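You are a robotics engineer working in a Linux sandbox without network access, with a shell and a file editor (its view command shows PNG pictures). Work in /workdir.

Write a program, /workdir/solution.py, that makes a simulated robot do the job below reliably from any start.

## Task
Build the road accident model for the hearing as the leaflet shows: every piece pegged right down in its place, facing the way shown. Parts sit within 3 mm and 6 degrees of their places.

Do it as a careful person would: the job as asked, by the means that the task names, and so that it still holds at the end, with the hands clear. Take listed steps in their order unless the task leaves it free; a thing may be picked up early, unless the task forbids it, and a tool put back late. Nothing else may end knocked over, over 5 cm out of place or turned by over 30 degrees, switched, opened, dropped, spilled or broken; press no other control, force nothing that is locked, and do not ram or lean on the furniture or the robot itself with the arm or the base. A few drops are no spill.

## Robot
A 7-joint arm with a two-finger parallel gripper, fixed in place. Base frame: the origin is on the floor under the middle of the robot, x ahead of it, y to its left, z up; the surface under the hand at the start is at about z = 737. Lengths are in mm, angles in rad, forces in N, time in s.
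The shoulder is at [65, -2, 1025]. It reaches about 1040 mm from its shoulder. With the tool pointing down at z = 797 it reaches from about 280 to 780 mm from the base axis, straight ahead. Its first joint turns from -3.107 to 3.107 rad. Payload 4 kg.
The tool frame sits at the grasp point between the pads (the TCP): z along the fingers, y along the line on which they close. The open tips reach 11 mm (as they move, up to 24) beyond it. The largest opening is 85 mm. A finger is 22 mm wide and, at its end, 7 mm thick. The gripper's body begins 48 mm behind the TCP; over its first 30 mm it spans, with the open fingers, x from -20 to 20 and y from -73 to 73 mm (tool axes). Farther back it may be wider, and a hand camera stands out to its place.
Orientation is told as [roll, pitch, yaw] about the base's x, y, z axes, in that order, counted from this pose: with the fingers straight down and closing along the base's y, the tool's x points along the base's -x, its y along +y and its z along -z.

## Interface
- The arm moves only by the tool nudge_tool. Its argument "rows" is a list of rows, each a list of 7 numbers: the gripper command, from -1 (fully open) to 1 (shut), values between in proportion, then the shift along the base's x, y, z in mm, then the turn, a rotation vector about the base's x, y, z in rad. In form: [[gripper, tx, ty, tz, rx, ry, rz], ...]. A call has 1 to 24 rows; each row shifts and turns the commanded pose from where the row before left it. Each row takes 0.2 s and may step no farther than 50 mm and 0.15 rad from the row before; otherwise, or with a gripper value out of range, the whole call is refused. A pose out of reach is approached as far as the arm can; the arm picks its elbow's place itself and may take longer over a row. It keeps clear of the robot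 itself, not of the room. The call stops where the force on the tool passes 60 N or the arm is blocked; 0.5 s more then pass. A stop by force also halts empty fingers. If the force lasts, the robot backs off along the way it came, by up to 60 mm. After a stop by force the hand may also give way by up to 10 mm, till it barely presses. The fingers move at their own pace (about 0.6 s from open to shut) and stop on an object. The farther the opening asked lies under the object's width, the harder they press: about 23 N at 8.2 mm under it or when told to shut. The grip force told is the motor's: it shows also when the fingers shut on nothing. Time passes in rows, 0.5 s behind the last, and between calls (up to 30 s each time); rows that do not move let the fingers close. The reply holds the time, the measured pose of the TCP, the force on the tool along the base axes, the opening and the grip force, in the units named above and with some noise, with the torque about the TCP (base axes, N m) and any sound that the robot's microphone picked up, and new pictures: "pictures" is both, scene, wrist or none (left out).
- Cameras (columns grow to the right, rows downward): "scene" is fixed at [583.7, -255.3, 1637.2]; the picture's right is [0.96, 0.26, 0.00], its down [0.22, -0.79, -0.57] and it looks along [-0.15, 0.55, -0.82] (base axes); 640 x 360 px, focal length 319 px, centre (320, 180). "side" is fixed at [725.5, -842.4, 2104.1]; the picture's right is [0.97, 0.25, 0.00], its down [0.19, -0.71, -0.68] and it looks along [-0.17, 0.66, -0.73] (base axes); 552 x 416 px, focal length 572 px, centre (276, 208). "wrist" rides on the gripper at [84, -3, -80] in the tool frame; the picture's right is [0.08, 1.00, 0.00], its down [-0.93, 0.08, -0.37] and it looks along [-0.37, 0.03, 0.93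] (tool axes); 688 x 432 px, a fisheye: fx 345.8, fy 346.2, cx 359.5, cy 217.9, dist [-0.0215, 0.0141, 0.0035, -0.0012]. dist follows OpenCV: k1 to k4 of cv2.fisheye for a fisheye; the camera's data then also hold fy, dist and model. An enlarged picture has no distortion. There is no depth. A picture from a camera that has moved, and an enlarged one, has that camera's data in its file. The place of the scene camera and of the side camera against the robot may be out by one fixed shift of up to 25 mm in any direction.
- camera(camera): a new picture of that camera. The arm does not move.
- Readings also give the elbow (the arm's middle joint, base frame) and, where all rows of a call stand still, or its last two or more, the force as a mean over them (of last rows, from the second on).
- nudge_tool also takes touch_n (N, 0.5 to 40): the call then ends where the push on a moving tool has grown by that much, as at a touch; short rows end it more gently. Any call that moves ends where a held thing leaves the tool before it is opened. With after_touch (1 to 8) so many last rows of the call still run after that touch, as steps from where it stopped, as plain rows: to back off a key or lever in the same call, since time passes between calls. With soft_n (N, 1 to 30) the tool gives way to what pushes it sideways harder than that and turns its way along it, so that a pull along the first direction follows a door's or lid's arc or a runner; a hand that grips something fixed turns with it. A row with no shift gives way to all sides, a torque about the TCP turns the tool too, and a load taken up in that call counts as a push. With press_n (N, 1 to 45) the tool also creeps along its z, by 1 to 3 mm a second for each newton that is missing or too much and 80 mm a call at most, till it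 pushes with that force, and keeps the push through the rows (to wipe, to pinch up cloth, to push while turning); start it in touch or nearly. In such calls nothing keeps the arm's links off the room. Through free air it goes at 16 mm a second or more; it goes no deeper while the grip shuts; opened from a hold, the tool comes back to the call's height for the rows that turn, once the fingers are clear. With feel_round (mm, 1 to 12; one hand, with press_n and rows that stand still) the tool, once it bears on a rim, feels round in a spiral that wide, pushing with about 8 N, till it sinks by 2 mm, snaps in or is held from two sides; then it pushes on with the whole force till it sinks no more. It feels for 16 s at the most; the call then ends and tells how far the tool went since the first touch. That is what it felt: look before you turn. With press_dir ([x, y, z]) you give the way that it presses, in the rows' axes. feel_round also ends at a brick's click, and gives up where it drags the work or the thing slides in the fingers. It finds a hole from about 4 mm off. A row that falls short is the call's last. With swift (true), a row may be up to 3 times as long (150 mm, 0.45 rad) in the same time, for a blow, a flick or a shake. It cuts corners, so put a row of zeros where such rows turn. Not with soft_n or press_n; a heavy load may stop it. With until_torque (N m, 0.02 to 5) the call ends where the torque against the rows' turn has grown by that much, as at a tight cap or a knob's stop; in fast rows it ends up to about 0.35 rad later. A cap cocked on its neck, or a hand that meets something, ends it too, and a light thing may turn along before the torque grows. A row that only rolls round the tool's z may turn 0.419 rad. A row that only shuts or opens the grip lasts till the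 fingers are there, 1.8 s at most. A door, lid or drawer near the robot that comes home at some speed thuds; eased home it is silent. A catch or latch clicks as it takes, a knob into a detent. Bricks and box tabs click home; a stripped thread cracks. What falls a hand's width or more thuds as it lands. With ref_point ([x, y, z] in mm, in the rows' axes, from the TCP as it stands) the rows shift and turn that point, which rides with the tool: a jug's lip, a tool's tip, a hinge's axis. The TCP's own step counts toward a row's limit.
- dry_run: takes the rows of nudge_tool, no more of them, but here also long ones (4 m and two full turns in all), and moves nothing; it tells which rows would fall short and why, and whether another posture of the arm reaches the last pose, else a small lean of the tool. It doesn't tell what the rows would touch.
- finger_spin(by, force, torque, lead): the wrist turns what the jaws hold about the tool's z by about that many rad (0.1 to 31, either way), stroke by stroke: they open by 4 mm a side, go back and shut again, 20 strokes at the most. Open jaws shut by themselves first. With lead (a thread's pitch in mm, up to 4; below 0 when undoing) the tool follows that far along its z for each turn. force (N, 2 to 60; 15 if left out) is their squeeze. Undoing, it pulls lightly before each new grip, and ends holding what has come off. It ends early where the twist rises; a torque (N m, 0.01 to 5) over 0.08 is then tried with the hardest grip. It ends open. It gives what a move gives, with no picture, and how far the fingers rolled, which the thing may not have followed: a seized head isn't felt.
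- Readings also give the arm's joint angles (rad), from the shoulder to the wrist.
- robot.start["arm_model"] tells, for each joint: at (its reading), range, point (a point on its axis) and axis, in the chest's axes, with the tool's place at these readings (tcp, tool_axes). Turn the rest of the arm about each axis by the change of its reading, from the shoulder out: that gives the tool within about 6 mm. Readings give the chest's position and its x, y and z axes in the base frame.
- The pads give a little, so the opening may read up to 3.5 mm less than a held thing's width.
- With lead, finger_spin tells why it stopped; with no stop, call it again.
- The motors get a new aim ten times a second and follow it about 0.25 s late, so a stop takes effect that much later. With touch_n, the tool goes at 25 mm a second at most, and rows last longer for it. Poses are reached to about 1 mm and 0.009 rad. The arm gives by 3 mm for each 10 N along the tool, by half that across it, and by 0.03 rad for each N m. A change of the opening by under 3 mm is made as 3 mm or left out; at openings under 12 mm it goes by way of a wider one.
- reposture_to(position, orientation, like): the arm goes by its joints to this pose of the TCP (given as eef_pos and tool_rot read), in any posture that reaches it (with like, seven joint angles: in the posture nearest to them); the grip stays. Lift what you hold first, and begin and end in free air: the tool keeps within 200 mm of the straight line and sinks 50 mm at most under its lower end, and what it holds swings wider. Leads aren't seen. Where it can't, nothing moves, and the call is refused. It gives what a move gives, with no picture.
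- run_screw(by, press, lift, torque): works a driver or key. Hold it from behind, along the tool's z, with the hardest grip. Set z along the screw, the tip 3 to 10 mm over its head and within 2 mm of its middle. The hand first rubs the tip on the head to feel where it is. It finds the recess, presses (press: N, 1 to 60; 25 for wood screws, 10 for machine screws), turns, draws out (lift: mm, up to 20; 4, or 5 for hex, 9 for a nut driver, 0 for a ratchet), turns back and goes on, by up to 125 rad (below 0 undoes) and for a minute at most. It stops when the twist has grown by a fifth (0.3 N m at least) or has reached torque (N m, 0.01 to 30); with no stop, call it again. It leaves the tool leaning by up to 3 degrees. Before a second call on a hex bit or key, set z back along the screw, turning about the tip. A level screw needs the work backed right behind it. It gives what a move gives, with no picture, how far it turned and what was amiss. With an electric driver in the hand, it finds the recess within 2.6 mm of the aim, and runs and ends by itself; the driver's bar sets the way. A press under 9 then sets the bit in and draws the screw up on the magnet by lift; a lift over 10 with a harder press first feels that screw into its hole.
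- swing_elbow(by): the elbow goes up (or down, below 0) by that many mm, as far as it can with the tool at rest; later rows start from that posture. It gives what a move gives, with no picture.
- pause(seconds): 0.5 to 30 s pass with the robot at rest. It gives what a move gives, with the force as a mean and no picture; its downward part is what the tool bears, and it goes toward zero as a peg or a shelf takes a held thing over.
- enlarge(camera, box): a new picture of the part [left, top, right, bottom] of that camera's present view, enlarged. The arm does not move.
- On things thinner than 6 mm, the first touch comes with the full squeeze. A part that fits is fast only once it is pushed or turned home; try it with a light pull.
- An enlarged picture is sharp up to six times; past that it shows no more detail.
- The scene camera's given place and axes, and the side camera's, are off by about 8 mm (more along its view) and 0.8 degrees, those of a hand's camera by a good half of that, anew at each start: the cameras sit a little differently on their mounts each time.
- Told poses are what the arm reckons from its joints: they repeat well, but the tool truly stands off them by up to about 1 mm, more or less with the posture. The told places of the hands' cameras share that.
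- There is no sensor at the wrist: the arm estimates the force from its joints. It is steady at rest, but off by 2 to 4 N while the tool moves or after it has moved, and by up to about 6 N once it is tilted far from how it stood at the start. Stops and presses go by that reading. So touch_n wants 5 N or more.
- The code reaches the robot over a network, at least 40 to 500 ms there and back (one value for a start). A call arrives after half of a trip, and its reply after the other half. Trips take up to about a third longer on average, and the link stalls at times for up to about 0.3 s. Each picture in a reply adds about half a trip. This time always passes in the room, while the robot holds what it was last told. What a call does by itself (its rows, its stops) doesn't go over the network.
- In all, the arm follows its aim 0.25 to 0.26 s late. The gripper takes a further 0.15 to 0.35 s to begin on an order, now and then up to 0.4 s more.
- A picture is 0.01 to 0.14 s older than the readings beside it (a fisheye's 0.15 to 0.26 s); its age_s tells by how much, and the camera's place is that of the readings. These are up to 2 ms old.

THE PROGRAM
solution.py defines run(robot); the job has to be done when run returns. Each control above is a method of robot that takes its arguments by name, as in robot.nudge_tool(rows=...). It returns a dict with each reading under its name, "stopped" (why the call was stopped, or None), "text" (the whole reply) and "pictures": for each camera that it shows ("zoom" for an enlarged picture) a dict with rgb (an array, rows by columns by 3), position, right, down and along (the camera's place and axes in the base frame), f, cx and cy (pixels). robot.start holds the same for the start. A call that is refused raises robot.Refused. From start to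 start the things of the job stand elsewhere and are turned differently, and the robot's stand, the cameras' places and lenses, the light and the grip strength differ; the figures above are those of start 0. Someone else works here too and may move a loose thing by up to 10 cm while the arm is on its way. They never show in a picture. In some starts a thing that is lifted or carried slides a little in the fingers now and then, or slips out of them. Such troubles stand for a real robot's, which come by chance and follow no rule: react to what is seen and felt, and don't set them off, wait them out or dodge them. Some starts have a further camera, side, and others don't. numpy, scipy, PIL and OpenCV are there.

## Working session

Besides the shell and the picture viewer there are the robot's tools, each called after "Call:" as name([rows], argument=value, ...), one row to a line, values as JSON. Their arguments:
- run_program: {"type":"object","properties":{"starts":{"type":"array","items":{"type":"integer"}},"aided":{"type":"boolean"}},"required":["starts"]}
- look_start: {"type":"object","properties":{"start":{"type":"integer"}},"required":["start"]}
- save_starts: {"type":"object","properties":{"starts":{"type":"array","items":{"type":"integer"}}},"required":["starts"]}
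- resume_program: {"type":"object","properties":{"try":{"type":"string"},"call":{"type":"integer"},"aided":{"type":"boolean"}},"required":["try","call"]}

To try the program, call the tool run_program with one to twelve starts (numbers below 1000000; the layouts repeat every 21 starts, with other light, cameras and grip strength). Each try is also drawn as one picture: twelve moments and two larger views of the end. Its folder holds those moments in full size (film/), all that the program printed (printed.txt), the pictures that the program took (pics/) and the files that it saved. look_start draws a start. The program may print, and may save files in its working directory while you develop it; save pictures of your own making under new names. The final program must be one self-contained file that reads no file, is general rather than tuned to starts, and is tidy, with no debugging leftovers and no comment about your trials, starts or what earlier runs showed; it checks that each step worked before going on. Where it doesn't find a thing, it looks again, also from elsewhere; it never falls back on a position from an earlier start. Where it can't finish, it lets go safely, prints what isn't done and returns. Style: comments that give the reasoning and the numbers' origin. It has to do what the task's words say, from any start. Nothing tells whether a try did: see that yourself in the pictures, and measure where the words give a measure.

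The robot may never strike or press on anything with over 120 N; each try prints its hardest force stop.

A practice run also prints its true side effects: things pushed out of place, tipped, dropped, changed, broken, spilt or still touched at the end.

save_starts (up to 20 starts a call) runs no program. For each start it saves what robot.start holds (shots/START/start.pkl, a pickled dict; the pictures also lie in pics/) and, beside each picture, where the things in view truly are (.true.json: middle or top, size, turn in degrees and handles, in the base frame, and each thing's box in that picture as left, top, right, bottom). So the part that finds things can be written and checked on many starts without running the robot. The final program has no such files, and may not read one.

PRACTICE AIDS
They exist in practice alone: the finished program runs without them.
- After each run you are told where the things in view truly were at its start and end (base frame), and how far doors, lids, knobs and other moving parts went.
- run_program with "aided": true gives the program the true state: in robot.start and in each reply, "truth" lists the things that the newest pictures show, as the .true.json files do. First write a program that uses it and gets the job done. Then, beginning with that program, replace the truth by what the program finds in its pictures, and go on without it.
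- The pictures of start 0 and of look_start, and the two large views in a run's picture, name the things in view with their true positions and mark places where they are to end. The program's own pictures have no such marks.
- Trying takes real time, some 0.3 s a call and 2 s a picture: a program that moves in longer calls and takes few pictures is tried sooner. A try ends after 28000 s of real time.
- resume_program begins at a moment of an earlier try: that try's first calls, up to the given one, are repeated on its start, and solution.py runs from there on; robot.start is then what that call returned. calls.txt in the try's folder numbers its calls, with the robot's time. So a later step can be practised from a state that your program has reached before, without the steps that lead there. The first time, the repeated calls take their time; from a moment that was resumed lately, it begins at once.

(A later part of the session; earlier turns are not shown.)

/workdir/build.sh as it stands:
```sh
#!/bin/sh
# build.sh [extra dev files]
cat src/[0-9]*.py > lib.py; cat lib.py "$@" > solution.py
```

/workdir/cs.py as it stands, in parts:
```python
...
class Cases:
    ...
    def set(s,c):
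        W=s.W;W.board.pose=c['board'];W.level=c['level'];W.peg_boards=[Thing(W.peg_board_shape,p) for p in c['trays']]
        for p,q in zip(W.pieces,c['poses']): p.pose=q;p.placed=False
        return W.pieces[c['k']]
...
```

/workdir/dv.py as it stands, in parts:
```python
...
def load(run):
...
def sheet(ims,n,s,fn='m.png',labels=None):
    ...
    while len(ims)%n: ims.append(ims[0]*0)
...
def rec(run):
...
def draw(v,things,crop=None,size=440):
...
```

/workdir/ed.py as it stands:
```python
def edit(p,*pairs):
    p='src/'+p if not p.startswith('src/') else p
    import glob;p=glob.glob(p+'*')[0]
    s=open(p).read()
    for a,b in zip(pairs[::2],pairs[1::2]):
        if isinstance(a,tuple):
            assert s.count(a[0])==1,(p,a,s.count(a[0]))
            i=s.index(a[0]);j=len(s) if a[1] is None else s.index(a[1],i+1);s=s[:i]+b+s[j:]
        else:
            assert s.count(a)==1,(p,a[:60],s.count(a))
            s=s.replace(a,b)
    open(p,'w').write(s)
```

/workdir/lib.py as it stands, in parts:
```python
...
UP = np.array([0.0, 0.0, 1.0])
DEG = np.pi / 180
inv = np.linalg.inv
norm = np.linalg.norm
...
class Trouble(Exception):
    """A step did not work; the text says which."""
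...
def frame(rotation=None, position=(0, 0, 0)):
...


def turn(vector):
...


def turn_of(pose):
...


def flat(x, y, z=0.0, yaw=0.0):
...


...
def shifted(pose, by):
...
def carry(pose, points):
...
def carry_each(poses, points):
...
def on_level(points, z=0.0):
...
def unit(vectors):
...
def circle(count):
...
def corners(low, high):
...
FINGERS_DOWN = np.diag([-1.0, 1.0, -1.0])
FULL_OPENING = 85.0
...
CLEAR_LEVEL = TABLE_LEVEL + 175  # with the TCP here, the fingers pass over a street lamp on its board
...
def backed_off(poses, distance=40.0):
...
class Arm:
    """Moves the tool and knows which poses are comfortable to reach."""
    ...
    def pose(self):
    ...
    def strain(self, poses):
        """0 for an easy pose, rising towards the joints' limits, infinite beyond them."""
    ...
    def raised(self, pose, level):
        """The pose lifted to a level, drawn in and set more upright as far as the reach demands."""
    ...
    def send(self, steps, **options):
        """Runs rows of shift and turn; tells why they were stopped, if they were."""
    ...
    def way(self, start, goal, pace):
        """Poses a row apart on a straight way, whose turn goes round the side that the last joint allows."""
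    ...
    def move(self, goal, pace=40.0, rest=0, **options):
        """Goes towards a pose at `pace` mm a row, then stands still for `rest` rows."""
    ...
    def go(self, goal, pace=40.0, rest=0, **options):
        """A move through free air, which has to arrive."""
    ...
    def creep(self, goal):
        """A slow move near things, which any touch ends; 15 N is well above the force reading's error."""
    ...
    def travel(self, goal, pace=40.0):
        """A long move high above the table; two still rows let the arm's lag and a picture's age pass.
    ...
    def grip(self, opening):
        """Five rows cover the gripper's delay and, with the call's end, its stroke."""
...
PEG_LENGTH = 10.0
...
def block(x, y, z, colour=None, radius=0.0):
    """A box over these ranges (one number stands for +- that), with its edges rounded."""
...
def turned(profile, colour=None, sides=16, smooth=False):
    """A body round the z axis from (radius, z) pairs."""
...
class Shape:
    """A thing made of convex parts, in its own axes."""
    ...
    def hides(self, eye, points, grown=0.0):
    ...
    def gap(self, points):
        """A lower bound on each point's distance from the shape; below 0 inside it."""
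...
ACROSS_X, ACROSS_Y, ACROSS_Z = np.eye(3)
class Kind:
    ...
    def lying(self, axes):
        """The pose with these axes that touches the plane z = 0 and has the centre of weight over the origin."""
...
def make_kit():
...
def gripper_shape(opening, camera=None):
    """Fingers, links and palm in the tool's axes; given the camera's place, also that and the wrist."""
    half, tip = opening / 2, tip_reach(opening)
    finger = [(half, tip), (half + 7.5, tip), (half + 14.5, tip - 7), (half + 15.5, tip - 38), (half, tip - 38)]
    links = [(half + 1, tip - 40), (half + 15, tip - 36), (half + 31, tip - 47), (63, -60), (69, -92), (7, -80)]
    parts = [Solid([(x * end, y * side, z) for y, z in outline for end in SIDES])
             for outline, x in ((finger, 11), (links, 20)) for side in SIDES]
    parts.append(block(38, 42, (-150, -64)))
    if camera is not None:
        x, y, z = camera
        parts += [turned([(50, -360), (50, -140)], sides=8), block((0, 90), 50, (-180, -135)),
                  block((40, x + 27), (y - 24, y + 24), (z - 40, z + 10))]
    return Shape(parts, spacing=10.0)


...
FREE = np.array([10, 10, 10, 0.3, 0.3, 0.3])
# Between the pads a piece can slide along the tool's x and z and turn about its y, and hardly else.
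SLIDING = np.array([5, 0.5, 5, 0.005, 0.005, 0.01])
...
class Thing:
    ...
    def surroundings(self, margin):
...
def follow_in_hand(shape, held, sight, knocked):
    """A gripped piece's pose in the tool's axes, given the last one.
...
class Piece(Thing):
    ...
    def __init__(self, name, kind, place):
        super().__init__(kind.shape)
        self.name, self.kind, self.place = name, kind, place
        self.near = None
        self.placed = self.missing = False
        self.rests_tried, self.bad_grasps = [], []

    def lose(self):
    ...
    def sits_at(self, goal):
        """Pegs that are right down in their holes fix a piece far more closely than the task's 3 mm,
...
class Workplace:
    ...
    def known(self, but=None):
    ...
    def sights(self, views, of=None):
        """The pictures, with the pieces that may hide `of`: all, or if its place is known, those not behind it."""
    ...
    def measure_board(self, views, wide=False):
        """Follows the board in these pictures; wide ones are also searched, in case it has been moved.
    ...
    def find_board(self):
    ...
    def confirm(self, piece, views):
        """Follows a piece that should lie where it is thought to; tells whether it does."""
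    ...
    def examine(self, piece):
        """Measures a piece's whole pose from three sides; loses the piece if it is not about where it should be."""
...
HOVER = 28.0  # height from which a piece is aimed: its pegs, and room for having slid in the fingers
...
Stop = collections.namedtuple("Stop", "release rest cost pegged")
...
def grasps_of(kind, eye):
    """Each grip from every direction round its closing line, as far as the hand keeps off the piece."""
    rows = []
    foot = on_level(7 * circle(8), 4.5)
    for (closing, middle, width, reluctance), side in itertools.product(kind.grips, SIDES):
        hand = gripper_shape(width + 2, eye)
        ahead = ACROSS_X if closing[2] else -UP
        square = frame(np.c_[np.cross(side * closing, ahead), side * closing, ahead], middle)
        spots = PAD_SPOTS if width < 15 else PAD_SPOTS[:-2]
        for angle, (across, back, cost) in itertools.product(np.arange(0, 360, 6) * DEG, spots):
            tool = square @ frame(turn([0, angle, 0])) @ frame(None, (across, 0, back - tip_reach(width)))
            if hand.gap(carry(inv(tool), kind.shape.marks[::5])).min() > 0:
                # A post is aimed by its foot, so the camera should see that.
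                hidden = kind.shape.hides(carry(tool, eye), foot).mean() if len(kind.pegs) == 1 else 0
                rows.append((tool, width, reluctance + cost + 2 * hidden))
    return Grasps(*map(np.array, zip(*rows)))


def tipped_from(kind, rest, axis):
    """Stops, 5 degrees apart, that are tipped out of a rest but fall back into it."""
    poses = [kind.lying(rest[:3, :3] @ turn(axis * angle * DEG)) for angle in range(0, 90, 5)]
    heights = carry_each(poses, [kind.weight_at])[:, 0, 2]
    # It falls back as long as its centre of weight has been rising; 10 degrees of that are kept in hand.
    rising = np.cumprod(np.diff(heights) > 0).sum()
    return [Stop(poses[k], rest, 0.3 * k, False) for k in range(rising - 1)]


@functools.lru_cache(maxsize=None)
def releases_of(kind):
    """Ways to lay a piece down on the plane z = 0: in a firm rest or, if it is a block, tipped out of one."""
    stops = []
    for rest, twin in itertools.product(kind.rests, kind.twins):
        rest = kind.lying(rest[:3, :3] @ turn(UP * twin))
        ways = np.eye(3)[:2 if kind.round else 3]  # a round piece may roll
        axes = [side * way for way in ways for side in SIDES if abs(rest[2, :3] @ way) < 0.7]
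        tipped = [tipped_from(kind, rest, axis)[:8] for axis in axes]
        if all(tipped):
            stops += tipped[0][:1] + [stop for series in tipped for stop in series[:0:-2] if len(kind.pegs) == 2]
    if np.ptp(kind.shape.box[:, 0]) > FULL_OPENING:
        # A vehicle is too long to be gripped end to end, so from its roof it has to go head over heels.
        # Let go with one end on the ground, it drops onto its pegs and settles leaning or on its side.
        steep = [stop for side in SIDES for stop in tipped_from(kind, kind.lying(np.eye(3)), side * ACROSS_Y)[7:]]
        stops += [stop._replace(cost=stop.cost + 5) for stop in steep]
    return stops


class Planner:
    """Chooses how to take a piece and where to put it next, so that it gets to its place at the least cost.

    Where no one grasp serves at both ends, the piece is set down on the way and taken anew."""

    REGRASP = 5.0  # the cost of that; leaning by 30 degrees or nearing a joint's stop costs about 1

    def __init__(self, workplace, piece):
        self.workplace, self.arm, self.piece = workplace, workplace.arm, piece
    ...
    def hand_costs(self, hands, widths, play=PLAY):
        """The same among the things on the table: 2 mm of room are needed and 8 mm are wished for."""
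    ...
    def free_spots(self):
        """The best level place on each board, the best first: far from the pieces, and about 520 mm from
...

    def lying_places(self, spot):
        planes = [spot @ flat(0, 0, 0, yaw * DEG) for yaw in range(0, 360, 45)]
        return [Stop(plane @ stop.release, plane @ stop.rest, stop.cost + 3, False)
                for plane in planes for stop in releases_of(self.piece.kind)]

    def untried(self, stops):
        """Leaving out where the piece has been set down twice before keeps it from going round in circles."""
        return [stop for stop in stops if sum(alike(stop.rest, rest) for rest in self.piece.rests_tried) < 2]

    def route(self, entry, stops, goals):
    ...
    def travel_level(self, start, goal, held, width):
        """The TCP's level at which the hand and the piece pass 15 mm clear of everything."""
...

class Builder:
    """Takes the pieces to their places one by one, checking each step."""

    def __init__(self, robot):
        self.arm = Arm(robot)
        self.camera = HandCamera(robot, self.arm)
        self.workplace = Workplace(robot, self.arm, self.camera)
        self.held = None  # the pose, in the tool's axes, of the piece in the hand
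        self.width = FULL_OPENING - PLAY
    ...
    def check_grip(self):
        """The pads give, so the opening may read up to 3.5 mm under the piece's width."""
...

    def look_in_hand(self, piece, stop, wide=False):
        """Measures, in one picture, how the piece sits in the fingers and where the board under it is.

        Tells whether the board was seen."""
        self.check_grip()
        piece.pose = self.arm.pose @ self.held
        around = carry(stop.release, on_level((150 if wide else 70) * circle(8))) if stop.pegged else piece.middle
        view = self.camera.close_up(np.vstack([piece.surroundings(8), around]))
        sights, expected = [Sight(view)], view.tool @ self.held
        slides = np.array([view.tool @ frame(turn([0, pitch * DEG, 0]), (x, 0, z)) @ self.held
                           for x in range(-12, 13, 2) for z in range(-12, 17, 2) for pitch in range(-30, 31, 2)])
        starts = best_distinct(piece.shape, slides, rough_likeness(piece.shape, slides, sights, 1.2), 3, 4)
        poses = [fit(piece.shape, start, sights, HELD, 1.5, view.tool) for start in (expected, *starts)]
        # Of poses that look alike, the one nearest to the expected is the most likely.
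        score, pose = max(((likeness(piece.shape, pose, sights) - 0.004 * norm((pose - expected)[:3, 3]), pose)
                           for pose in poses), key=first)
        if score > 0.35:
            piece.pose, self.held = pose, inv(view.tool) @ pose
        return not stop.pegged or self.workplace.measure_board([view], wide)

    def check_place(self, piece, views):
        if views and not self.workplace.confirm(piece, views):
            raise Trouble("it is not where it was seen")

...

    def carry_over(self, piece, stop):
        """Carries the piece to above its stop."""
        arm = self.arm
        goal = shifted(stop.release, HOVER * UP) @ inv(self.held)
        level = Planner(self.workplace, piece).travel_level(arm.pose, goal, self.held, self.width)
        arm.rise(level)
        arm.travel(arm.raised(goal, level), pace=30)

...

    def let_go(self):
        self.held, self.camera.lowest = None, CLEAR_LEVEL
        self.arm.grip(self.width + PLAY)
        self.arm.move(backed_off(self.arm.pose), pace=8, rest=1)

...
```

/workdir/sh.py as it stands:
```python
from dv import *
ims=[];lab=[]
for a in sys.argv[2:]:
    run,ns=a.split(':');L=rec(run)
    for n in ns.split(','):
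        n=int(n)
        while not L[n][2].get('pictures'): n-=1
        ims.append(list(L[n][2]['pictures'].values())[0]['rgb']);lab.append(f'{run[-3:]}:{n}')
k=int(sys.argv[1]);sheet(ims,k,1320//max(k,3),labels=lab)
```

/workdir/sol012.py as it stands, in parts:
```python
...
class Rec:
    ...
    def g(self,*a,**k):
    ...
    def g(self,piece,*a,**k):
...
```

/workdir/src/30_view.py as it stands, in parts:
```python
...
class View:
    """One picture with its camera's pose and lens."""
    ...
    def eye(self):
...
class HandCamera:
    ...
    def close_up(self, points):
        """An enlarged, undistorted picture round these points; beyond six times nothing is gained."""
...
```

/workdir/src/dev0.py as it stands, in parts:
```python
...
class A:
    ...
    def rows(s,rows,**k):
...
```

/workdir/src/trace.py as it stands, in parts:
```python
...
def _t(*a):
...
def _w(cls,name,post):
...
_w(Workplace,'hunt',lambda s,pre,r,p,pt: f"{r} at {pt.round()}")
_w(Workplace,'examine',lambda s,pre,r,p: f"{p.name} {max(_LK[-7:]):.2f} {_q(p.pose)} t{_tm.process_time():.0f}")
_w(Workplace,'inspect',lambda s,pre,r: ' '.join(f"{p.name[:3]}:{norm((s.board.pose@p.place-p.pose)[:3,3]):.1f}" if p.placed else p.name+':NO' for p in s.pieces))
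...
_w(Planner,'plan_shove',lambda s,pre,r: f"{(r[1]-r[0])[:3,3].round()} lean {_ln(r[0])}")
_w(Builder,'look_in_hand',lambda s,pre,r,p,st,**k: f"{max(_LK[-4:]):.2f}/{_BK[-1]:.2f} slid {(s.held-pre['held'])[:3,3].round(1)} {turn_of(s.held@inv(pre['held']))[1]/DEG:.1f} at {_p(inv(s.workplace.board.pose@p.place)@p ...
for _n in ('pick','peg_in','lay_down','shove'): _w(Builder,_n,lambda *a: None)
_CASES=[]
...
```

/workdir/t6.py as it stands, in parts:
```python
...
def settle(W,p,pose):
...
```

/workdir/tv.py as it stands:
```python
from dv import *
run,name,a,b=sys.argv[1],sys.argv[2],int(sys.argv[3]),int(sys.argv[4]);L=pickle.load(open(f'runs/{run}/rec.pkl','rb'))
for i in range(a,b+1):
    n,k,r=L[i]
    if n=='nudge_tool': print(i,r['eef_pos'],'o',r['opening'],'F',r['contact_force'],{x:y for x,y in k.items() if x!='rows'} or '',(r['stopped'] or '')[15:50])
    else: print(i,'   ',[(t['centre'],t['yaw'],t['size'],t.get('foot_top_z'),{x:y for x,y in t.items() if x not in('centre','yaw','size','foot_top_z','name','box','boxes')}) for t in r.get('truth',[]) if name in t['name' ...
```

```bash
cd /workdir && cat /tmp/bash_jobs.1000/eb53109e559b/stdout | tail -3; for s in 100 101 102 103 105; do python tt.py 012_start$s | grep -E '(==|examine) .*(van|car)' | grep -v 'w3[48]/.. lean [0-9]>' | cut -c1-85; done; python tv.py 012_start104 van 672 682 | cut -c1-130; python - <<'E'
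from dv import *
K=make_kit()
for n in K:
    if 'car' in n and 'red' not in n: continue
    k=K[n];print(n,[tuple(r[2,:3].round(2).tolist()) for r in k.rests],'\n   firm',{tuple(s.rest[2,:3].round(1).tolist()) for s in releases_of(k)} if n!='tree' else '')
L=pickle.load(open('runs/012_start101/rec.pkl','rb'))
for i in (454,456): print(L[i][2]['eef_pos'],L[i][2]['tool_rot'],L[i][2]['contact_force'],L[i][2]['moment'],L[i][2]['elbow'],L[i][2]['joint angles'],np.sum(L[i][1]['rows'],0))
E
```

```text
012_start100 t0 96yelln3 0.70/0.00; 171hedgn3 0.68/0.00; 247shopn3 0.73/0.31; 379trafn3 0.70/0.00; 431stren3 0.79/0.38; 515stren3 0.76/0.00; 572stren3 0.73/0.00; 623bus n3 0.55/0.00
012_start101 t17 74red n3 0.69/0.00; 148vann3 0.71/0.00; 200hedgn3 0.79/0.00; 290trafn3 0.70/0.37; 374trafn3 -/0.26; 398trafn3 -/0.33; 422trafn3 0.70/0.38; 487trafn3 0.70/0.41; 531trafn3 0.69/0.37; 567trafn3 0.72/0.41; 610trafn3 0.69/0.39; 654trafn3 0.69/0.42; 690trafn3 0.73/0.00; 720trafn3 0.58/0.39; 832stren3 -/0.33; 906treen3 0.64/0.00
012_start102 t38 53bluen3 0.78/0.00; 104red n3 0.74/0.00; 156yelln3 0.77/0.00; 231shopn3 -/0.86; 282shopn3 0.84/0.00
102 examine yellow car 0.81 [682 67 768] yaw -45 up [0 0 1] t63 
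80 examine red car 0.79 [479 285 777] yaw -30 up [-0 0 1] t58 
154 examine van 0.80 [347 477 761] yaw 131 up [-0.07 0.01 1 ] t91 
59 examine blue car 0.87 [517 298 770] yaw -81 up [0.01 0 1 ] t55 
110 examine red car 0.84 [517 275 770] yaw 55 up [0 -0 1] t78 
162 examine yellow car 0.85 [549 290 760] yaw 146 up [0.01 -0 1 ] t101 
59 examine blue car 0.80 [524 334 762] yaw -123 up [0 0 1] t54 
298 examine red car 0.47 [650 43 763] yaw -58 up [-0 0.01 1 ] t286 
552 examine yellow car 0.85 [577 233 763] yaw 130 up [0 -0 1] t490 
582 examine van 0.85 [343 491 769] yaw 133 up [0.19 -0 0.98] t514 
81 examine red car 0.81 [450 300 763] yaw -36 up [-0 0 1] t58 
672 [202.6, 485.9, 825.7] o 42.8 F [3.0, 1.3, 4.0] {'touch_n': 15} 
673 [202.6, 486.0, 816.1] o 42.8 F [2.8, -0.3, 5.3] {'touch_n': 6} 
674 [202.5, 485.6, 815.3] o 52.0 F [2.7, 0.8, 2.2]  
675 [168.9, 481.6, 837.4] o 52.0 F [3.6, 1.4, 1.8]  
676 [169.1, 481.9, 912.6] o 52.0 F [1.7, 0.0, -0.2]  
677 [190.4, 492.8, 944.4] o 52.0 F [1.5, -1.2, -0.8]  
678     [([238.0, 490.0, 787.0], 113.0, [98.0, 39.0, 53.0], [766.0, 808.0], {'tilt': 94})]
679 [222.6, 498.4, 944.7] o 52.0 F [0.7, -0.1, -1.9]  
680     [([238.0, 490.0, 787.0], 113.0, [98.0, 39.0, 53.0], [766.0, 808.0], {'tilt': 94})]
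681 [207.6, 470.1, 944.6] o 52.0 F [3.6, -0.2, -2.0]  
682     [([238.0, 490.0, 787.0], 113.0, [98.0, 39.0, 53.0], [766.0, 808.0], {'tilt': 94})]
red car [(-0.0, 0.0, -1.0), (0.0, 1.0, -0.1), (-0.0, -1.0, -0.1), (0.0, 0.55, 0.84), (-0.0, -0.55, 0.84), (0.57, 0.0, 0.82)] 
   firm {(0.0, -1.0, -0.1), (0.0, -0.5, 0.8), (0.0, 0.5, 0.8), (-0.0, 0.0, -1.0), (0.0, 0.0, 1.0), (0.0, 1.0, -0.1)}
van [(0.0, 1.0, -0.06), (-0.0, -1.0, -0.06), (-0.0, 0.0, -1.0), (0.0, -0.5, 0.86), (0.0, 0.5, 0.86), (0.99, 0.0, -0.1), (0.94, 0.0, 0.34), (-0.99, 0.0, 0.17)] 
   firm {(0.0, -1.0, -0.1), (1.0, 0.0, -0.1), (0.0, -0.5, 0.9), (-0.0, 0.0, -1.0), (0.0, 0.5, 0.9), (0.0, 0.0, 1.0), (0.0, 1.0, -0.1)}
hedge [(-0.0, -1.0, 0.0), (-0.0, 0.0, -1.0), (1.0, 0.0, 0.0), (0.82, 0.0, 0.57)] 
   firm {(-0.0, 1.0, 0.0), (0.0, -1.0, 0.0), (1.0, 0.0, 0.0), (-1.0, -0.0, 0.0), (-0.0, 0.0, -1.0)}
shop [(-0.0, -1.0, 0.0), (-0.0, 0.0, -1.0), (0.0, 0.99, 0.17), (0.0, 0.79, -0.61), (0.0, 0.43, 0.9), (-0.0, -0.43, 0.9), (-1.0, 0.0, 0.0), (1.0, 0.0, 0.0), (-0.51, 0.0, 0.86), (0.51, 0.0, 0.86)] 
   firm {(0.0, 0.8, -0.6), (0.0, -0.4, 0.9), (0.0, 0.4, 0.9), (0.0, -1.0, 0.0), (1.0, 0.0, 0.0), (-1.0, 0.0, 0.0), (0.0, 1.0, 0.2), (-0.0, 0.0, -1.0)}
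house [(0.0, 1.0, 0.03), (-0.0, -1.0, 0.04), (0.0, 0.63, -0.78), (-0.0, -0.63, -0.78), (0.0, 0.41, 0.91), (-0.0, -0.42, 0.91), (1.0, 0.0, 0.04), (-1.0, 0.0, 0.04), (0.59, 0.0, 0.81), (-0.59, 0.0, 0.81)] 
   firm {(0.0, -0.4, 0.9), (0.0, 0.4, 0.9), (0.0, 1.0, 0.0), (0.0, -1.0, 0.0), (0.0, 0.6, -0.8), (1.0, 0.0, 0.0), (-1.0, 0.0, 0.0), (0.0, -0.6, -0.8)}
traffic light [(-0.0, -1.0, -0.03), (0.0, 1.0, -0.01), (1.0, 0.0, -0.01), (-1.0, 0.0, -0.01), (-0.0, 0.0, -1.0)] 
   firm {(0.0, 1.0, -0.0), (0.0, -1.0, -0.0), (1.0, 0.0, -0.0), (-1.0, 0.0, -0.0), (-0.0, 0.0, -1.0)}
street lamp [(1.0, 0.0, -0.02), (-1.0, 0.0, -0.02), (-0.0, -1.0, -0.05), (0.45, -0.89, -0.03), (-0.45, -0.89, -0.03), (0.0, 0.98, 0.18), (-0.0, 0.0, -1.0)] 
   firm {(-0.5, -0.9, -0.0), (0.5, -0.9, -0.0), (0.0, -1.0, -0.0), (1.0, 0.0, -0.0), (-1.0, 0.0, -0.0), (0.0, 1.0, 0.2)}
bus shelter [(-0.0, -1.0, 0.05), (0.0, 1.0, 0.05), (-0.0, 0.0, -1.0), (1.0, 0.0, 0.05), (-1.0, 0.0, 0.05), (-0.72, 0.0, 0.69), (0.72, 0.0, 0.69)] 
   firm {(0.0, 1.0, 0.0), (0.0, -1.0, 0.0), (1.0, 0.0, 0.1), (-0.0, 0.0, -1.0), (-1.0, 0.0, 0.1)}
tree [(0.99, 0.13, 0.0), (-0.1, 0.79, -0.61), (-0.0, 0.0, -1.0)] 
   firm 
[368.1, 499.8, 805.3] [0.106, 0.862, -0.429] [0.8, 1.8, -0.1] [-0.14, 0.31, 0.29] [339.9, 265.2, 1194.0] [0.773, 1.152, 0.318, 1.108, -1.052, 1.524, 2.496] [   2.72   -1.      1.   -106.     -0.      0.     -0.  ]
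[355.9, 510.7, 797.0] [0.099, 0.825, -0.438] [0.1, 1.3, -1.7] [-0.02, 0.16, 0.2] [324.9, 277.1, 1197.9] [0.82, 1.14, 0.335, 1.143, -1.065, 1.473, 2.492] [  1.55 -26.    17.   -26.    -0.     0.    -0.  ]
```

```bash
cd /workdir && python - <<'E'
from cs import *
K=Cases('012_start101');c=[c for c in K.C if c['i']==455][0];p=K.set(c);W=K.W;P=Planner(W,p)
def tool(i): return frame(Rotation.from_euler('xyz',K.L[i][2]['tool_rot']).as_matrix()@FINGERS_DOWN,K.L[i][2]['eef_pos'])
for i in [i for i in range(450,640) if K.L[i][2].get('stopped')]:
    T=tool(i);H=gripper_shape(26,P.eye);print(i,T[:3,3],K.L[i][2]['tool_rot'],K.L[i-2][2]['tool_rot'],K.L[i][2]['stopped'][:70],[(q.name,round(float(g.min())),carry(inv(T)@q.pose,q.shape.marks)[g.argmin()].round()) for q in W.known() for g in [H.gap(carry(inv(T)@q.pose,q.shape.marks))] if g.min()<25])
print(K.L[456][2]['text'][:700]);print(K.L[456][1])
print([(t['name'],t['centre']) for t in K.L[455][2]['truth'] if norm(t['centre']-T[:3,3])<260])
E
python sh.py 3 012_start101:452,455 012_start104:671
```

```text
456 [355.9 510.7 797. ] [0.099, 0.825, -0.438] [0.106, 0.862, -0.429] stopped in row 3: the force on the tool changed by as much as was aske [('van', 8, array([-46., -33., -74.])), ('house', 14, array([-52.,  55., -84.])), ('traffic light', 8, array([-17.,  -6.,  32.]))]
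500 [353.6 513.2 793.7] [0.08, 0.803, -0.448] [0.077, 0.842, -0.457] stopped in row 2: the force on the tool changed by as much as was aske [('van', 10, array([-48., -35., -76.])), ('house', 15, array([-53.,  57., -91.])), ('traffic light', 5, array([-15.,  -9.,  29.]))]
579 [353.7 513.2 795.6] [0.105, 0.817, -0.431] [0.098, 0.862, -0.437] stopped in row 3: the force on the tool changed by as much as was aske [('van', 10, array([-48., -34., -77.])), ('house', 16, array([-54.,  57., -90.])), ('traffic light', 5, array([-16.,  -8.,  29.]))]
623 [351.6 515.4 793.5] [0.096, 0.797, -0.44] [0.097, 0.825, -0.438] stopped in row 4: the force on the tool changed by as much as was aske [('van', 12, array([-50., -35., -78.])), ('house', 17, array([-55.,  58., -94.])), ('traffic light', 4, array([-15., -10.,  28.]))]
time_s: 1260.0
eef_pos: [355.9, 510.7, 797.0]
tool_rot: [0.099, 0.825, -0.438]
contact_force: [0.1, 1.3, -1.7]
moment: [-0.02, 0.16, 0.2]
opening: 25.6
finger_force: 0.1
joint angles: [0.82, 1.14, 0.335, 1.143, -1.065, 1.473, 2.492]
elbow: [324.9, 277.1, 1197.9]
joints allow a turn about the tool's z of: [5.585, -1.571]
chest position: [0.0, 0.1, 1024.9]
chest axes: [[1.0, 0.0, 0.0], [0.0, 1.0, 0.0], [0.0, 0.0, 1.0]]
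stopped in row 3: the force on the tool changed by as much as was asked; the commanded pose now lies on the row's line, as far along as the tool got
{'rows': [[0.388235294117647, -8.666666666666686, 5.666666666666686, -8.666666666666629, -0.0007717151067681945, 0.000343071831271943, -7.88271248573287e-05], [0.388235294117647, -8.666666666666629, 5.666666666666629, -8.666666666666742, -0.000771788495053032, 0.0003429027468216999, -7.8867612857468e-05], [0.388235294117647, -8.666666666666686, 5.666666666666629, -8.666666666666629, -0.000771861857871096, 0.000342733626952295, -7.890798567128225e-05], [0.388235294117647, 0.0, 0.0, 0.0, 0.0, 0.0, 0.0]], 'touch_n': 15}
[('junction board', [507.0, 313.0, 759.0]), ('model van', [444.0, 428.0, 784.0]), ('model hedge', [254.0, 690.0, 776.0]), ('model traffic light', [311.0, 534.0, 770.0]), ('model street lamp', [209.0, 643.0, 815.0]), ('model tree', [273.0, 704.0, 804.0]), ('red model car', [463.0, 299.0, 777.0]), ('model house', [505.0, 490.0, 796.0]), ('model traffic light', [522.0, 388.0, 800.0]), ('peg board', [244.0, 590.0, 759.0])]
```

View /workdir/m.png

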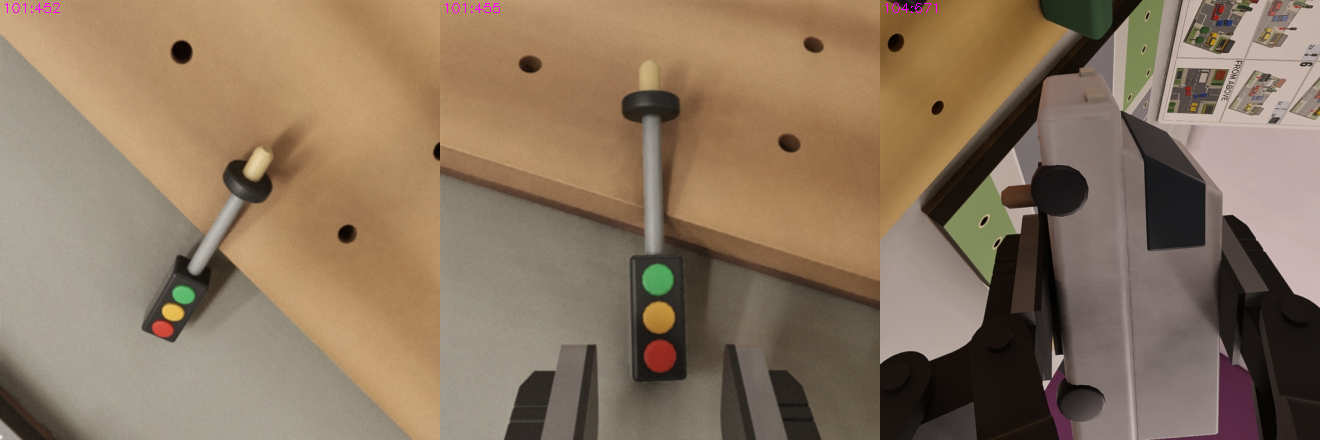

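```bash
cd /workdir && cat > src/dev4.py <<'E'


@recorded
def run(robot):
    a=Arm(robot);v=View(robot.start['pictures']['scene']);R=v.pose[:3,:3];c=v.eye+620*R[:,2]
    a.opening_asked=26
    for k in (0,1,2):
        T=frame(np.c_[R[:,0],-R[:,2],R[:,1]]@turn(UP*(np.pi-k*np.pi/2)*(1 if 1 else -1)),c+130*R[:,1])
        a.move(T,rest=2);print(a.reading['joint angles'],norm((a.pose-T)[:3,3]))
        robot.enlarge(camera='scene',box=[220,80,420,280])
E
./build.sh src/rec.py src/dev4.py; cat /tmp/bash_jobs.1000/eb53109e559b/stdout | tail -n +4
```

```text
(no output)
```

Call:
run_program(starts=[0], aided=true)

```text
start 0: the program ran to its end; ended at 16 s after 7 calls; force stops 0; side effects: none; picture: runs/014_start0/film.png
truly, at the start (base frame, mm): junction board middle [492.0, 319.0, 746.0], turned -46.0 degrees; blue model car middle [665.0, 15.0, 764.0], turned -47.0 degrees; model van middle [273.0, 528.0, 771.0], turned 150.0 degrees; model hedge middle [314.0, 597.0, 768.0], turned 150.0 degrees; model shop middle [352.0, 663.0, 776.0], turned -30.0 degrees; model traffic light middle [184.0, 557.0, 787.0], turned -166.0 degrees; model street lamp middle [220.0, 618.0, 802.0], turned -28.0 degrees; model tree middle [265.0, 695.0, 791.0], turned -60.0 degrees; yellow model car middle [606.0, -39.0, 764.0], turned 132.0 degrees; red model car middle [233.0, 459.0, 764.0], turned -31.0 degrees; model bus shelter middle [724.0, 68.0, 773.0], turned 132.0 degrees; model house middle [783.0, 122.0, 783.0], turned 132.0 degrees; model traffic light middle [712.0, -67.0, 787.0], turned 17.0 degrees; model tree middle [771.0, -13.0, 791.0], turned -162.0 degrees; peg board middle [268.0, 577.0, 746.0], turned -30.0 degrees
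truly, at the end (base frame, mm): junction board middle [492.0, 319.0, 746.0], turned -46.0 degrees; blue model car middle [665.0, 15.0, 764.0], turned -47.0 degrees; model van middle [273.0, 528.0, 771.0], turned 150.0 degrees; model hedge middle [314.0, 597.0, 768.0], turned 150.0 degrees; model shop middle [352.0, 663.0, 776.0], turned -30.0 degrees; model traffic light middle [184.0, 557.0, 787.0], turned -166.0 degrees; model street lamp middle [220.0, 618.0, 802.0], turned -28.0 degrees; model tree middle [265.0, 695.0, 791.0], turned -60.0 degrees; yellow model car middle [606.0, -39.0, 764.0], turned 132.0 degrees; red model car middle [233.0, 459.0, 764.0], turned -31.0 degrees; model bus shelter middle [724.0, 68.0, 773.0], turned 132.0 degrees; model house middle [783.0, 122.0, 783.0], turned 132.0 degrees; model traffic light middle [712.0, -67.0, 787.0], turned 17.0 degrees; model tree middle [771.0, -13.0, 791.0], turned -162.0 degrees; peg board middle [715.0, 19.0, 746.0], turned -48.0 degrees
[0.737, 0.473, 0.311, 1.688, 0.834, 1.339, 2.621] 0.9463333083280913
[1.302, 0.85, 1.428, 1.709, 0.112, 1.012, -1.422] 1.0191792300484923
[1.154, 0.607, 0.981, 1.71, 0.534, 1.114, -0.251] 0.4905787828675483
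cpu 0 calls 8
```

```bash
cd /workdir && cat > t20.py <<'E'
from dv import *
L=rec('014_start0');ims=[]
for i in (2,4,6):
    r=L[i-1][2];T=frame(Rotation.from_euler('xyz',r['tool_rot']).as_matrix()@FINGERS_DOWN,r['eef_pos']);v=View(L[i][2]['pictures']['zoom']);v.pose=v.pose@frame(None,eval(sys.argv[1]))
    ims.append(draw(v,[(Shape(gripper_shape(26,(84,-3,-80)).parts,1.5),T)]))
sheet(ims[:2],2,660)
E
python t20.py 0,0,0
```

```text
Traceback (most recent call last):
  File "/workdir/t20.py", line 4, in <module>
    r=L[i-1][2];T=frame(Rotation.from_euler('xyz',r['tool_rot']).as_matrix()@FINGERS_DOWN,r['eef_pos']);v=View(L[i][2]['pictures']['zoom']);v.pose=v.pose@frame(None,eval(sys.argv[1]))
                                                                                                               ~~~~~~~~~~~~~~~~~~~^^^^^^^^
KeyError: 'zoom'
```

View /workdir/m.png

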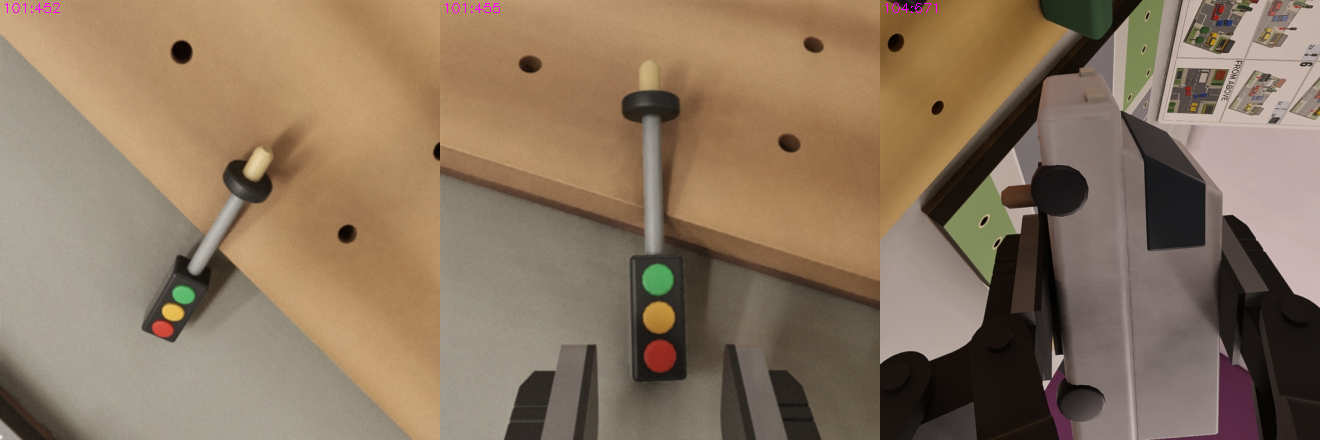

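```bash
cd /workdir && sed -i "s/for i in (2,4,6):/for i in [i for i in range(len(L)) if L[i][0]=='enlarge']:/" t20.py && rm m.png && python t20.py 0,0,0
```

```text
(no output)
```

View /workdir/m.png

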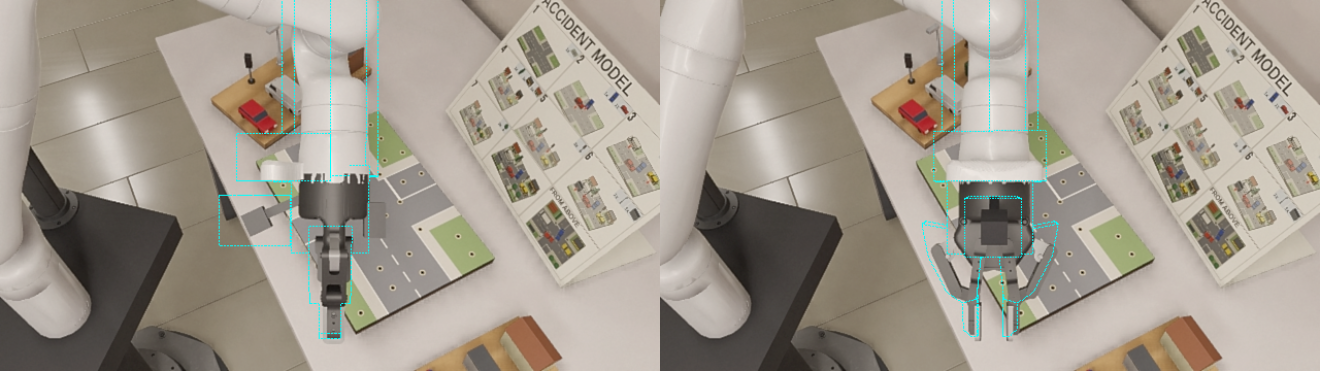

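```bash
cd /workdir && cat > t20.py <<'E'
from dv import *
L=rec('014_start0');ims=[]
for i in [i for i in range(len(L)) if L[i][0]=='enlarge']:
    r=L[i-1][2];T=frame(Rotation.from_euler('xyz',r['tool_rot']).as_matrix()@FINGERS_DOWN,r['eef_pos']);v=View(L[i][2]['pictures']['zoom']);v.pose=v.pose@frame(None,(-3.3,-2,0))
    ims.append(draw(v,[(Shape(gripper_shape(26,(84,-3,-80)).parts,1.5),T),(Shape([block((-53,-30),36,(-117,-81))],1),T)],carry(T,corners((-60,-60,-150),(60,60,10))),440))
sheet(ims,3,440)
E
python t20.py
```

```text
(no output)
```

View /workdir/m.png

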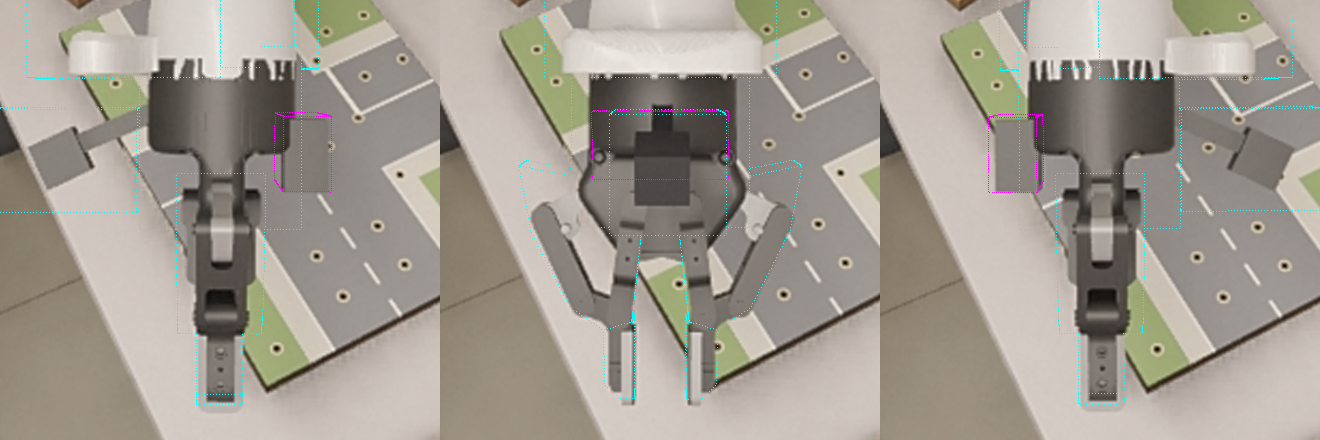

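```bash
cd /workdir && cat /tmp/bash_jobs.1000/eb53109e559b/stdout | tail -n +4; python - <<'E'
from ed import edit
edit('55_',('    parts.append(block(38, 42','    return Shape(parts, spacing=10.0)'),'''    # The palm, the gripper's body, and the box on its side away from the camera.
    parts += [block(20, 44, (-100, -52)), block(38, 40, (-150, -96)), block((-55, -30), 36, (-122, -79))]
    if camera is not None:
        x, y, z = camera
        parts += [turned([(50, -360), (50, -140)], sides=8), block((0, 82), 52, (-180, -135)),
                  block((36, x + 20), (y - 20, y + 20), (z - 40, z + 8))]
''')
edit('80_',('            if hand.gap(carry(inv(tool)','    return Grasps'),'''            if hand.gap(carry(inv(tool), kind.shape.marks[::5])).min() > 0:
                # A piece is aimed by its foot, so the camera should see it from the side, and a post's foot too.
                steep = np.clip((unit(carry(tool, eye) - middle)[2] - 0.8) / 0.06, 0, 2.5)
                hidden = kind.shape.hides(carry(tool, eye), foot) | hand_only.hides(eye, carry(inv(tool), foot))
                rows.append((tool, width, reluctance + cost + steep + 2 * hidden.mean() * (len(kind.pegs) == 1)))
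''','''        hand = gripper_shape(width + 2, eye)
''','''        hand, hand_only = gripper_shape(width + 2, eye), gripper_shape(width)
''',
('def tipped_from(','class Planner'),'''def tipped_from(kind, rest, axis):
    """Poses, 5 degrees apart, from a rest up to where the piece would tip over, and how far its weight has risen."""
    poses = [kind.lying(rest[:3, :3] @ turn(axis * angle * DEG)) for angle in range(0, 90, 5)]
    heights = carry_each(poses, [kind.weight_at])[:, 0, 2]
    return list(zip(poses, heights - heights[0]))[:np.cumprod(np.diff(heights) > 0).sum() + 1]


@functools.lru_cache(maxsize=None)
def releases_of(kind):
    """Ways to lay a piece down on the plane z = 0: in a firm rest or, if it is a block, tipped out of one.

    The last 10 degrees before it would tip over are kept in hand."""
    stops = []
    for rest, twin in itertools.product(kind.rests, kind.twins):
        rest = kind.lying(rest[:3, :3] @ turn(UP * twin))
        ways = np.eye(3)[:2 if kind.round else 3]  # a round piece may roll
        tipped = [tipped_from(kind, rest, side * way) for way in ways for side in SIDES if abs(rest[2, :3] @ way) < 0.7]
        if min(map(len, tipped)) > 2:
            stops.append(Stop(rest, rest, 0, False))
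            # Falling back from higher than the rest's lowest brink, it may well go on over that brink.
            brink = min(series[-1][1] for series in tipped)
            stops += [Stop(pose, rest, 3.5 * norm(turn_of(inv(rest) @ pose)) + min(rise / brink, 6), False)
                      for series in tipped for pose, rise in series[:-2][:8][:0:-2] if len(kind.pegs) == 2]
    if np.ptp(kind.shape.box[:, 0]) > FULL_OPENING:
        # A vehicle is too long to be gripped end to end, so from its roof it has to go head over heels.
        # Let go with one end on the ground, it drops onto its pegs and settles leaning or on its side.
        rest = kind.lying(np.eye(3))
        stops += [Stop(pose, rest, 7 + 0.3 * k, False)
                  for side in SIDES for k, (pose, _) in enumerate(tipped_from(kind, rest, side * ACROSS_Y)[7:-2])]
    return stops


''',
('    def lying_places(','    def untried'),'''    def lying_places(self, spot):
        """The ways to lay the piece down there; a way after which it has fallen otherwise than meant costs more."""
        stops = [stop._replace(cost=stop.cost + 3 + 4 * sum(stop.release[2, :3] @ up > np.cos(15 * DEG)
                                                            for up in self.piece.bad_releases))
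                 for stop in releases_of(self.piece.kind)]
        planes = [spot @ flat(0, 0, 0, yaw * DEG) for yaw in range(0, 360, 45)]
        return [stop._replace(release=plane @ stop.release, rest=plane @ stop.rest) for plane in planes for stop in stops]

''')
edit('70_','self.rests_tried, self.bad_grasps = [], []','self.rests_tried, self.bad_grasps, self.bad_releases = [], [], []')
edit('90_',('# Between the pads a piece can slide','class Builder'),'\n',
('    def look_in_hand(','    def check_place'),'''    def look_in_hand(self, piece, place=None, knocked=False):
        """Measures, in one picture, how the piece sits in the fingers and, round a place on it, the board."""
        workplace = self.workplace
        self.check_grip()
        piece.pose = self.arm.pose @ self.held
        around = piece.middle if place is None else carry(workplace.board.pose @ place, on_level(70 * circle(8)))
        view = self.camera.close_up(np.vstack([piece.surroundings(8), around]))
        self.held = follow_in_hand(piece.shape, self.held, workplace.sights([view], piece)[0], knocked)
        piece.pose = view.tool @ self.held
        if place is not None:
            workplace.measure_board([view])

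''',
('    def carry_over(','    def let_go('),'''    def carry_over(self, piece, pose):
        """Carries the piece to above a pose."""
        arm = self.arm
        goal = shifted(pose, HOVER * UP) @ inv(self.held)
        level = Planner(self.workplace, piece).travel_level(arm.pose, goal, self.held, self.width)
        arm.rise(level)
        arm.travel(arm.raised(goal, level), pace=30)
        piece.pose = arm.pose @ self.held

    def carry_to_board(self, piece, place):
        """Carries the piece to above a place on the junction board, following the board if that has been moved."""
        board = self.workplace.board
        expected = board.pose @ place
        self.carry_over(piece, expected)
        view = self.camera.close_up(carry(expected, on_level(150 * circle(8))))
        if not self.workplace.measure_board([view], wide=True):
            piece.lose()
            self.camera.lowest = CLEAR_LEVEL + 2 * piece.shape.radius
            self.workplace.find_board()
        if norm((board.pose @ place - expected)[:3, 3]) > 5 or piece.pose is None:
            self.carry_over(piece, board.pose @ place)

    def press_home(self, piece, place, knocked):
        """Aims the piece by sight and lowers it till it bears; tells whether its pegs went into the holes."""
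        arm, board = self.arm, self.workplace.board
        for height in (HOVER, PEG_LENGTH + 5):
            arm.creep(shifted(board.pose @ place, height * UP) @ inv(self.held))
            self.look_in_hand(piece, place, knocked and height == HOVER)
        miss = (board.pose @ place - piece.pose)[:3, 3]
        arm.move(shifted(arm.pose, miss * [1, 1, 0]))
        # The arm gives by 3 mm for each 10 N and the piece's height is seen to about 3 mm, so the aim lies deeper.
        seated = arm.pose[2, 3] + miss[2]
        arm.move(shifted(arm.pose, (miss[2] - 7) * UP), pace=2.5, touch_n=8)
        if arm.pose[2, 3] > seated + 2.5:
            arm.send([np.zeros(6)] * 3, press_n=12, feel_round=3, press_dir=[0, 0, -1])
        self.look_in_hand(piece, place, knocked=abs(arm.pose[2, 3] - seated) > 4.5)
        # Beside their holes the pegs would hold the piece up by their whole length.
        return carry(inv(board.pose @ place) @ piece.pose, piece.kind.pegs)[:, 2].max() < 0.45 * PEG_LENGTH

    def peg_in(self, piece, stop):
        """Carries the piece to its holes and presses it home; one that lay loose may have turned in the grip."""
        workplace = self.workplace
        place, loose = inv(workplace.board.pose) @ stop.release, len(piece.rests_tried) > 1
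        self.carry_to_board(piece, place)
        for attempt in range(4):
            if self.press_home(piece, place, loose or attempt > 0):
                break
            self.arm.go(shifted(self.arm.pose, 14 * UP), pace=4)
        else:
            piece.bad_grasps.append(inv(self.held))
            # Let go here it might fall off the table, so it is taken to where it has room to fall over.
            for spot in Planner(workplace, piece).free_spots()[:1]:
                self.carry_over(piece, frame(piece.pose[:3, :3], spot[:3, 3]))
            raise Trouble("its pegs do not go in")
        self.let_go()
        piece.pose = workplace.board.pose @ place
        view = self.camera.close_up(piece.surroundings(45))
        workplace.measure_board([view])
        if not workplace.confirm(piece, [view]) or not piece.sits_at(workplace.board.pose @ place):
            workplace.examine(piece)

    def lay_down(self, piece, stop):
        """Lowers the piece till it touches, and lets it settle."""
        self.carry_over(piece, stop.release)
        self.look_in_hand(piece, knocked=True)
        self.arm.creep(shifted(stop.release, 10 * UP) @ inv(self.held))
        self.arm.move(shifted(self.arm.pose, -11 * UP), pace=2, touch_n=6)
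        self.let_go()
        piece.pose = stop.rest
        self.workplace.examine(piece)
        if piece.pose is None or abs(piece.pose[2, 2] - stop.rest[2, 2]) > 0.3:
            piece.bad_releases.append(stop.release[2, :3])

''')
import re
s=open('src/trace.py').read()
s=s.replace("_w(Builder,'look_in_hand',lambda s,pre,r,p,st,**k: f\"{max(_LK[-4:]):.2f}","_w(Builder,'look_in_hand',lambda s,pre,r,p,*a,**k: f\"{max(_LK[-7:]):.2f}")
s=s.replace("_w(Workplace,'examine',lambda s,pre,r,p: f\"{p.name} {max(_LK[-7:]):.2f}","_w(Workplace,'identify',lambda s,pre,r,*a: _ST.update(sc=r[0]))\n_w(Workplace,'examine',lambda s,pre,r,p: f\"{p.name} {_ST.get('sc',0):.2f}")
s=s.replace("for _n in ('pick',","_w(Arm,'untangle',lambda s,pre,r: None if pre['reading'] is s.reading else 'UNTANGLED')\n_w(Builder,'press_home',lambda s,pre,r,*a: None if r else 'MISSED')\nfor _n in ('pick',")
open('src/trace.py','w').write(s)
E
cat > src/stress.py <<'E'
# dev only: opens the fingers on the way, to practise the recovery
_co=Builder.carry_over;_DROPPED=set()
def _carry(self,piece,pose):
    dice=_ST.setdefault('dice',np.random.default_rng(int(abs(self.workplace.board.pose[0,3])*1000)))
    if id(piece) in _DROPPED or dice.random()>.5:
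        _DROPPED.add(id(piece));return _co(self,piece,pose)
    _DROPPED.add(id(piece));arm=self.arm
    goal=shifted(pose,HOVER*UP)@inv(self.held)
    level=Planner(self.workplace,piece).travel_level(arm.pose,goal,self.held,self.width)
    arm.rise(level);way=arm.way(arm.pose,arm.raised(goal,level),10)
    at=way[int(np.clip(dice.uniform(-.15,1.15),0,1)*(len(way)-1))];arm.go(at,pace=30)
    if len(piece.kind.pegs)==2 and dice.random()<.6:
        o=[shifted(at,12*UP)@frame(turn([s*.9,0,0])) for s in dice.permutation([-1,1])]
        for P in [P for P in o if arm.strain(P)<1 and Planner(self.workplace,piece).hand_costs(P[None],np.array([self.width]))[0]<9][:1]: arm.go(P)
    _t('DROP',piece.name);arm.grip(self.width+40)
    arm.move(backed_off(arm.pose));arm.move(arm.raised(arm.pose,CLEAR_LEVEL))
    raise Trouble('practice drop')
Builder.carry_over=_carry
_print=print;_SAID=set()
def print(*a):
    if 'practice' not in a[0] and a[0][:30] not in _SAID: _SAID.add(a[0][:30]);_print(a[0][:80])
E
./build.sh; python t6.py
```

```text
012_start103 t34 53bluen3 0.77/0.00; 292red n3 0.76/0.00; 546yelln3 0.78/0.00; 576vann3 0.77/0.00; 673housn3 0.77/0.31; 748trafn3 0.75/0.44; 800trafn3 0.79/0.00; 899stren3 0.00/0.39
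012_start104 t32 49bluen3 0.66/0.00
012_start105 t35 75red n3 0.73/0.00; 149hedgn3 0.89/0.00; 178shopn3 0.73/0.00; 277housn3 0.66/0.34; 368trafn3 0.68/0.32; 443trafn3 0.63/0.00; 562bus n3 0.59/0.00
0: sho w76:7/sk4 hou w74:6 bus w28:0 t11
1: sho w76:13/sk4 hou w74:12 bus w28:0 t11
2: sho w76:14/sk7 hou w50:18 bus w28:0 t11
3: sho w51:6 hou w74:0 bus w28:0 t11
4: sho w76:9/sk7 hou w74:6 bus w28:0 t11
5: sho w51:12 hou w50:36/sk4 bus w28:12 t11
6: sho w51:0 hou w74:0 bus w28:0 t12
7: sho w76:7/sk4 hou w50:18 bus w28:0 t11
8: sho w51:0 hou w50:30/sk4 bus w28:12 t11
9: blu w34:43/sk10+w34:0 sho w51:18 hou w50:0 bus w28:0 t12
10: sho w51:0 hou w74:0 bus w28:0 t11
11: sho w51:6 hou w74:0 bus w28:0 t11
12: sho w51:30 hou w50:36 bus w28:6 t11
13: sho w76:18/sk4 hou w50:24 bus w28:0 t11
14: sho w51:0 hou w50:36/sk4 bus w66:12 t11
15: sho w51:6 hou w50:31/sk7 bus w28:18 t11
16: sho w51:6 hou w50:30 bus w28:0 t11
17: sho w51:6 hou w50:36 bus w28:6 t11
18: sho w51:6 hou w74:12 bus w28:0 t11
19: sho w51:12 hou w50:37/sk7 bus w28:18 t11
20: sho w51:0 hou w50:30/sk4 bus w28:12 t11
```

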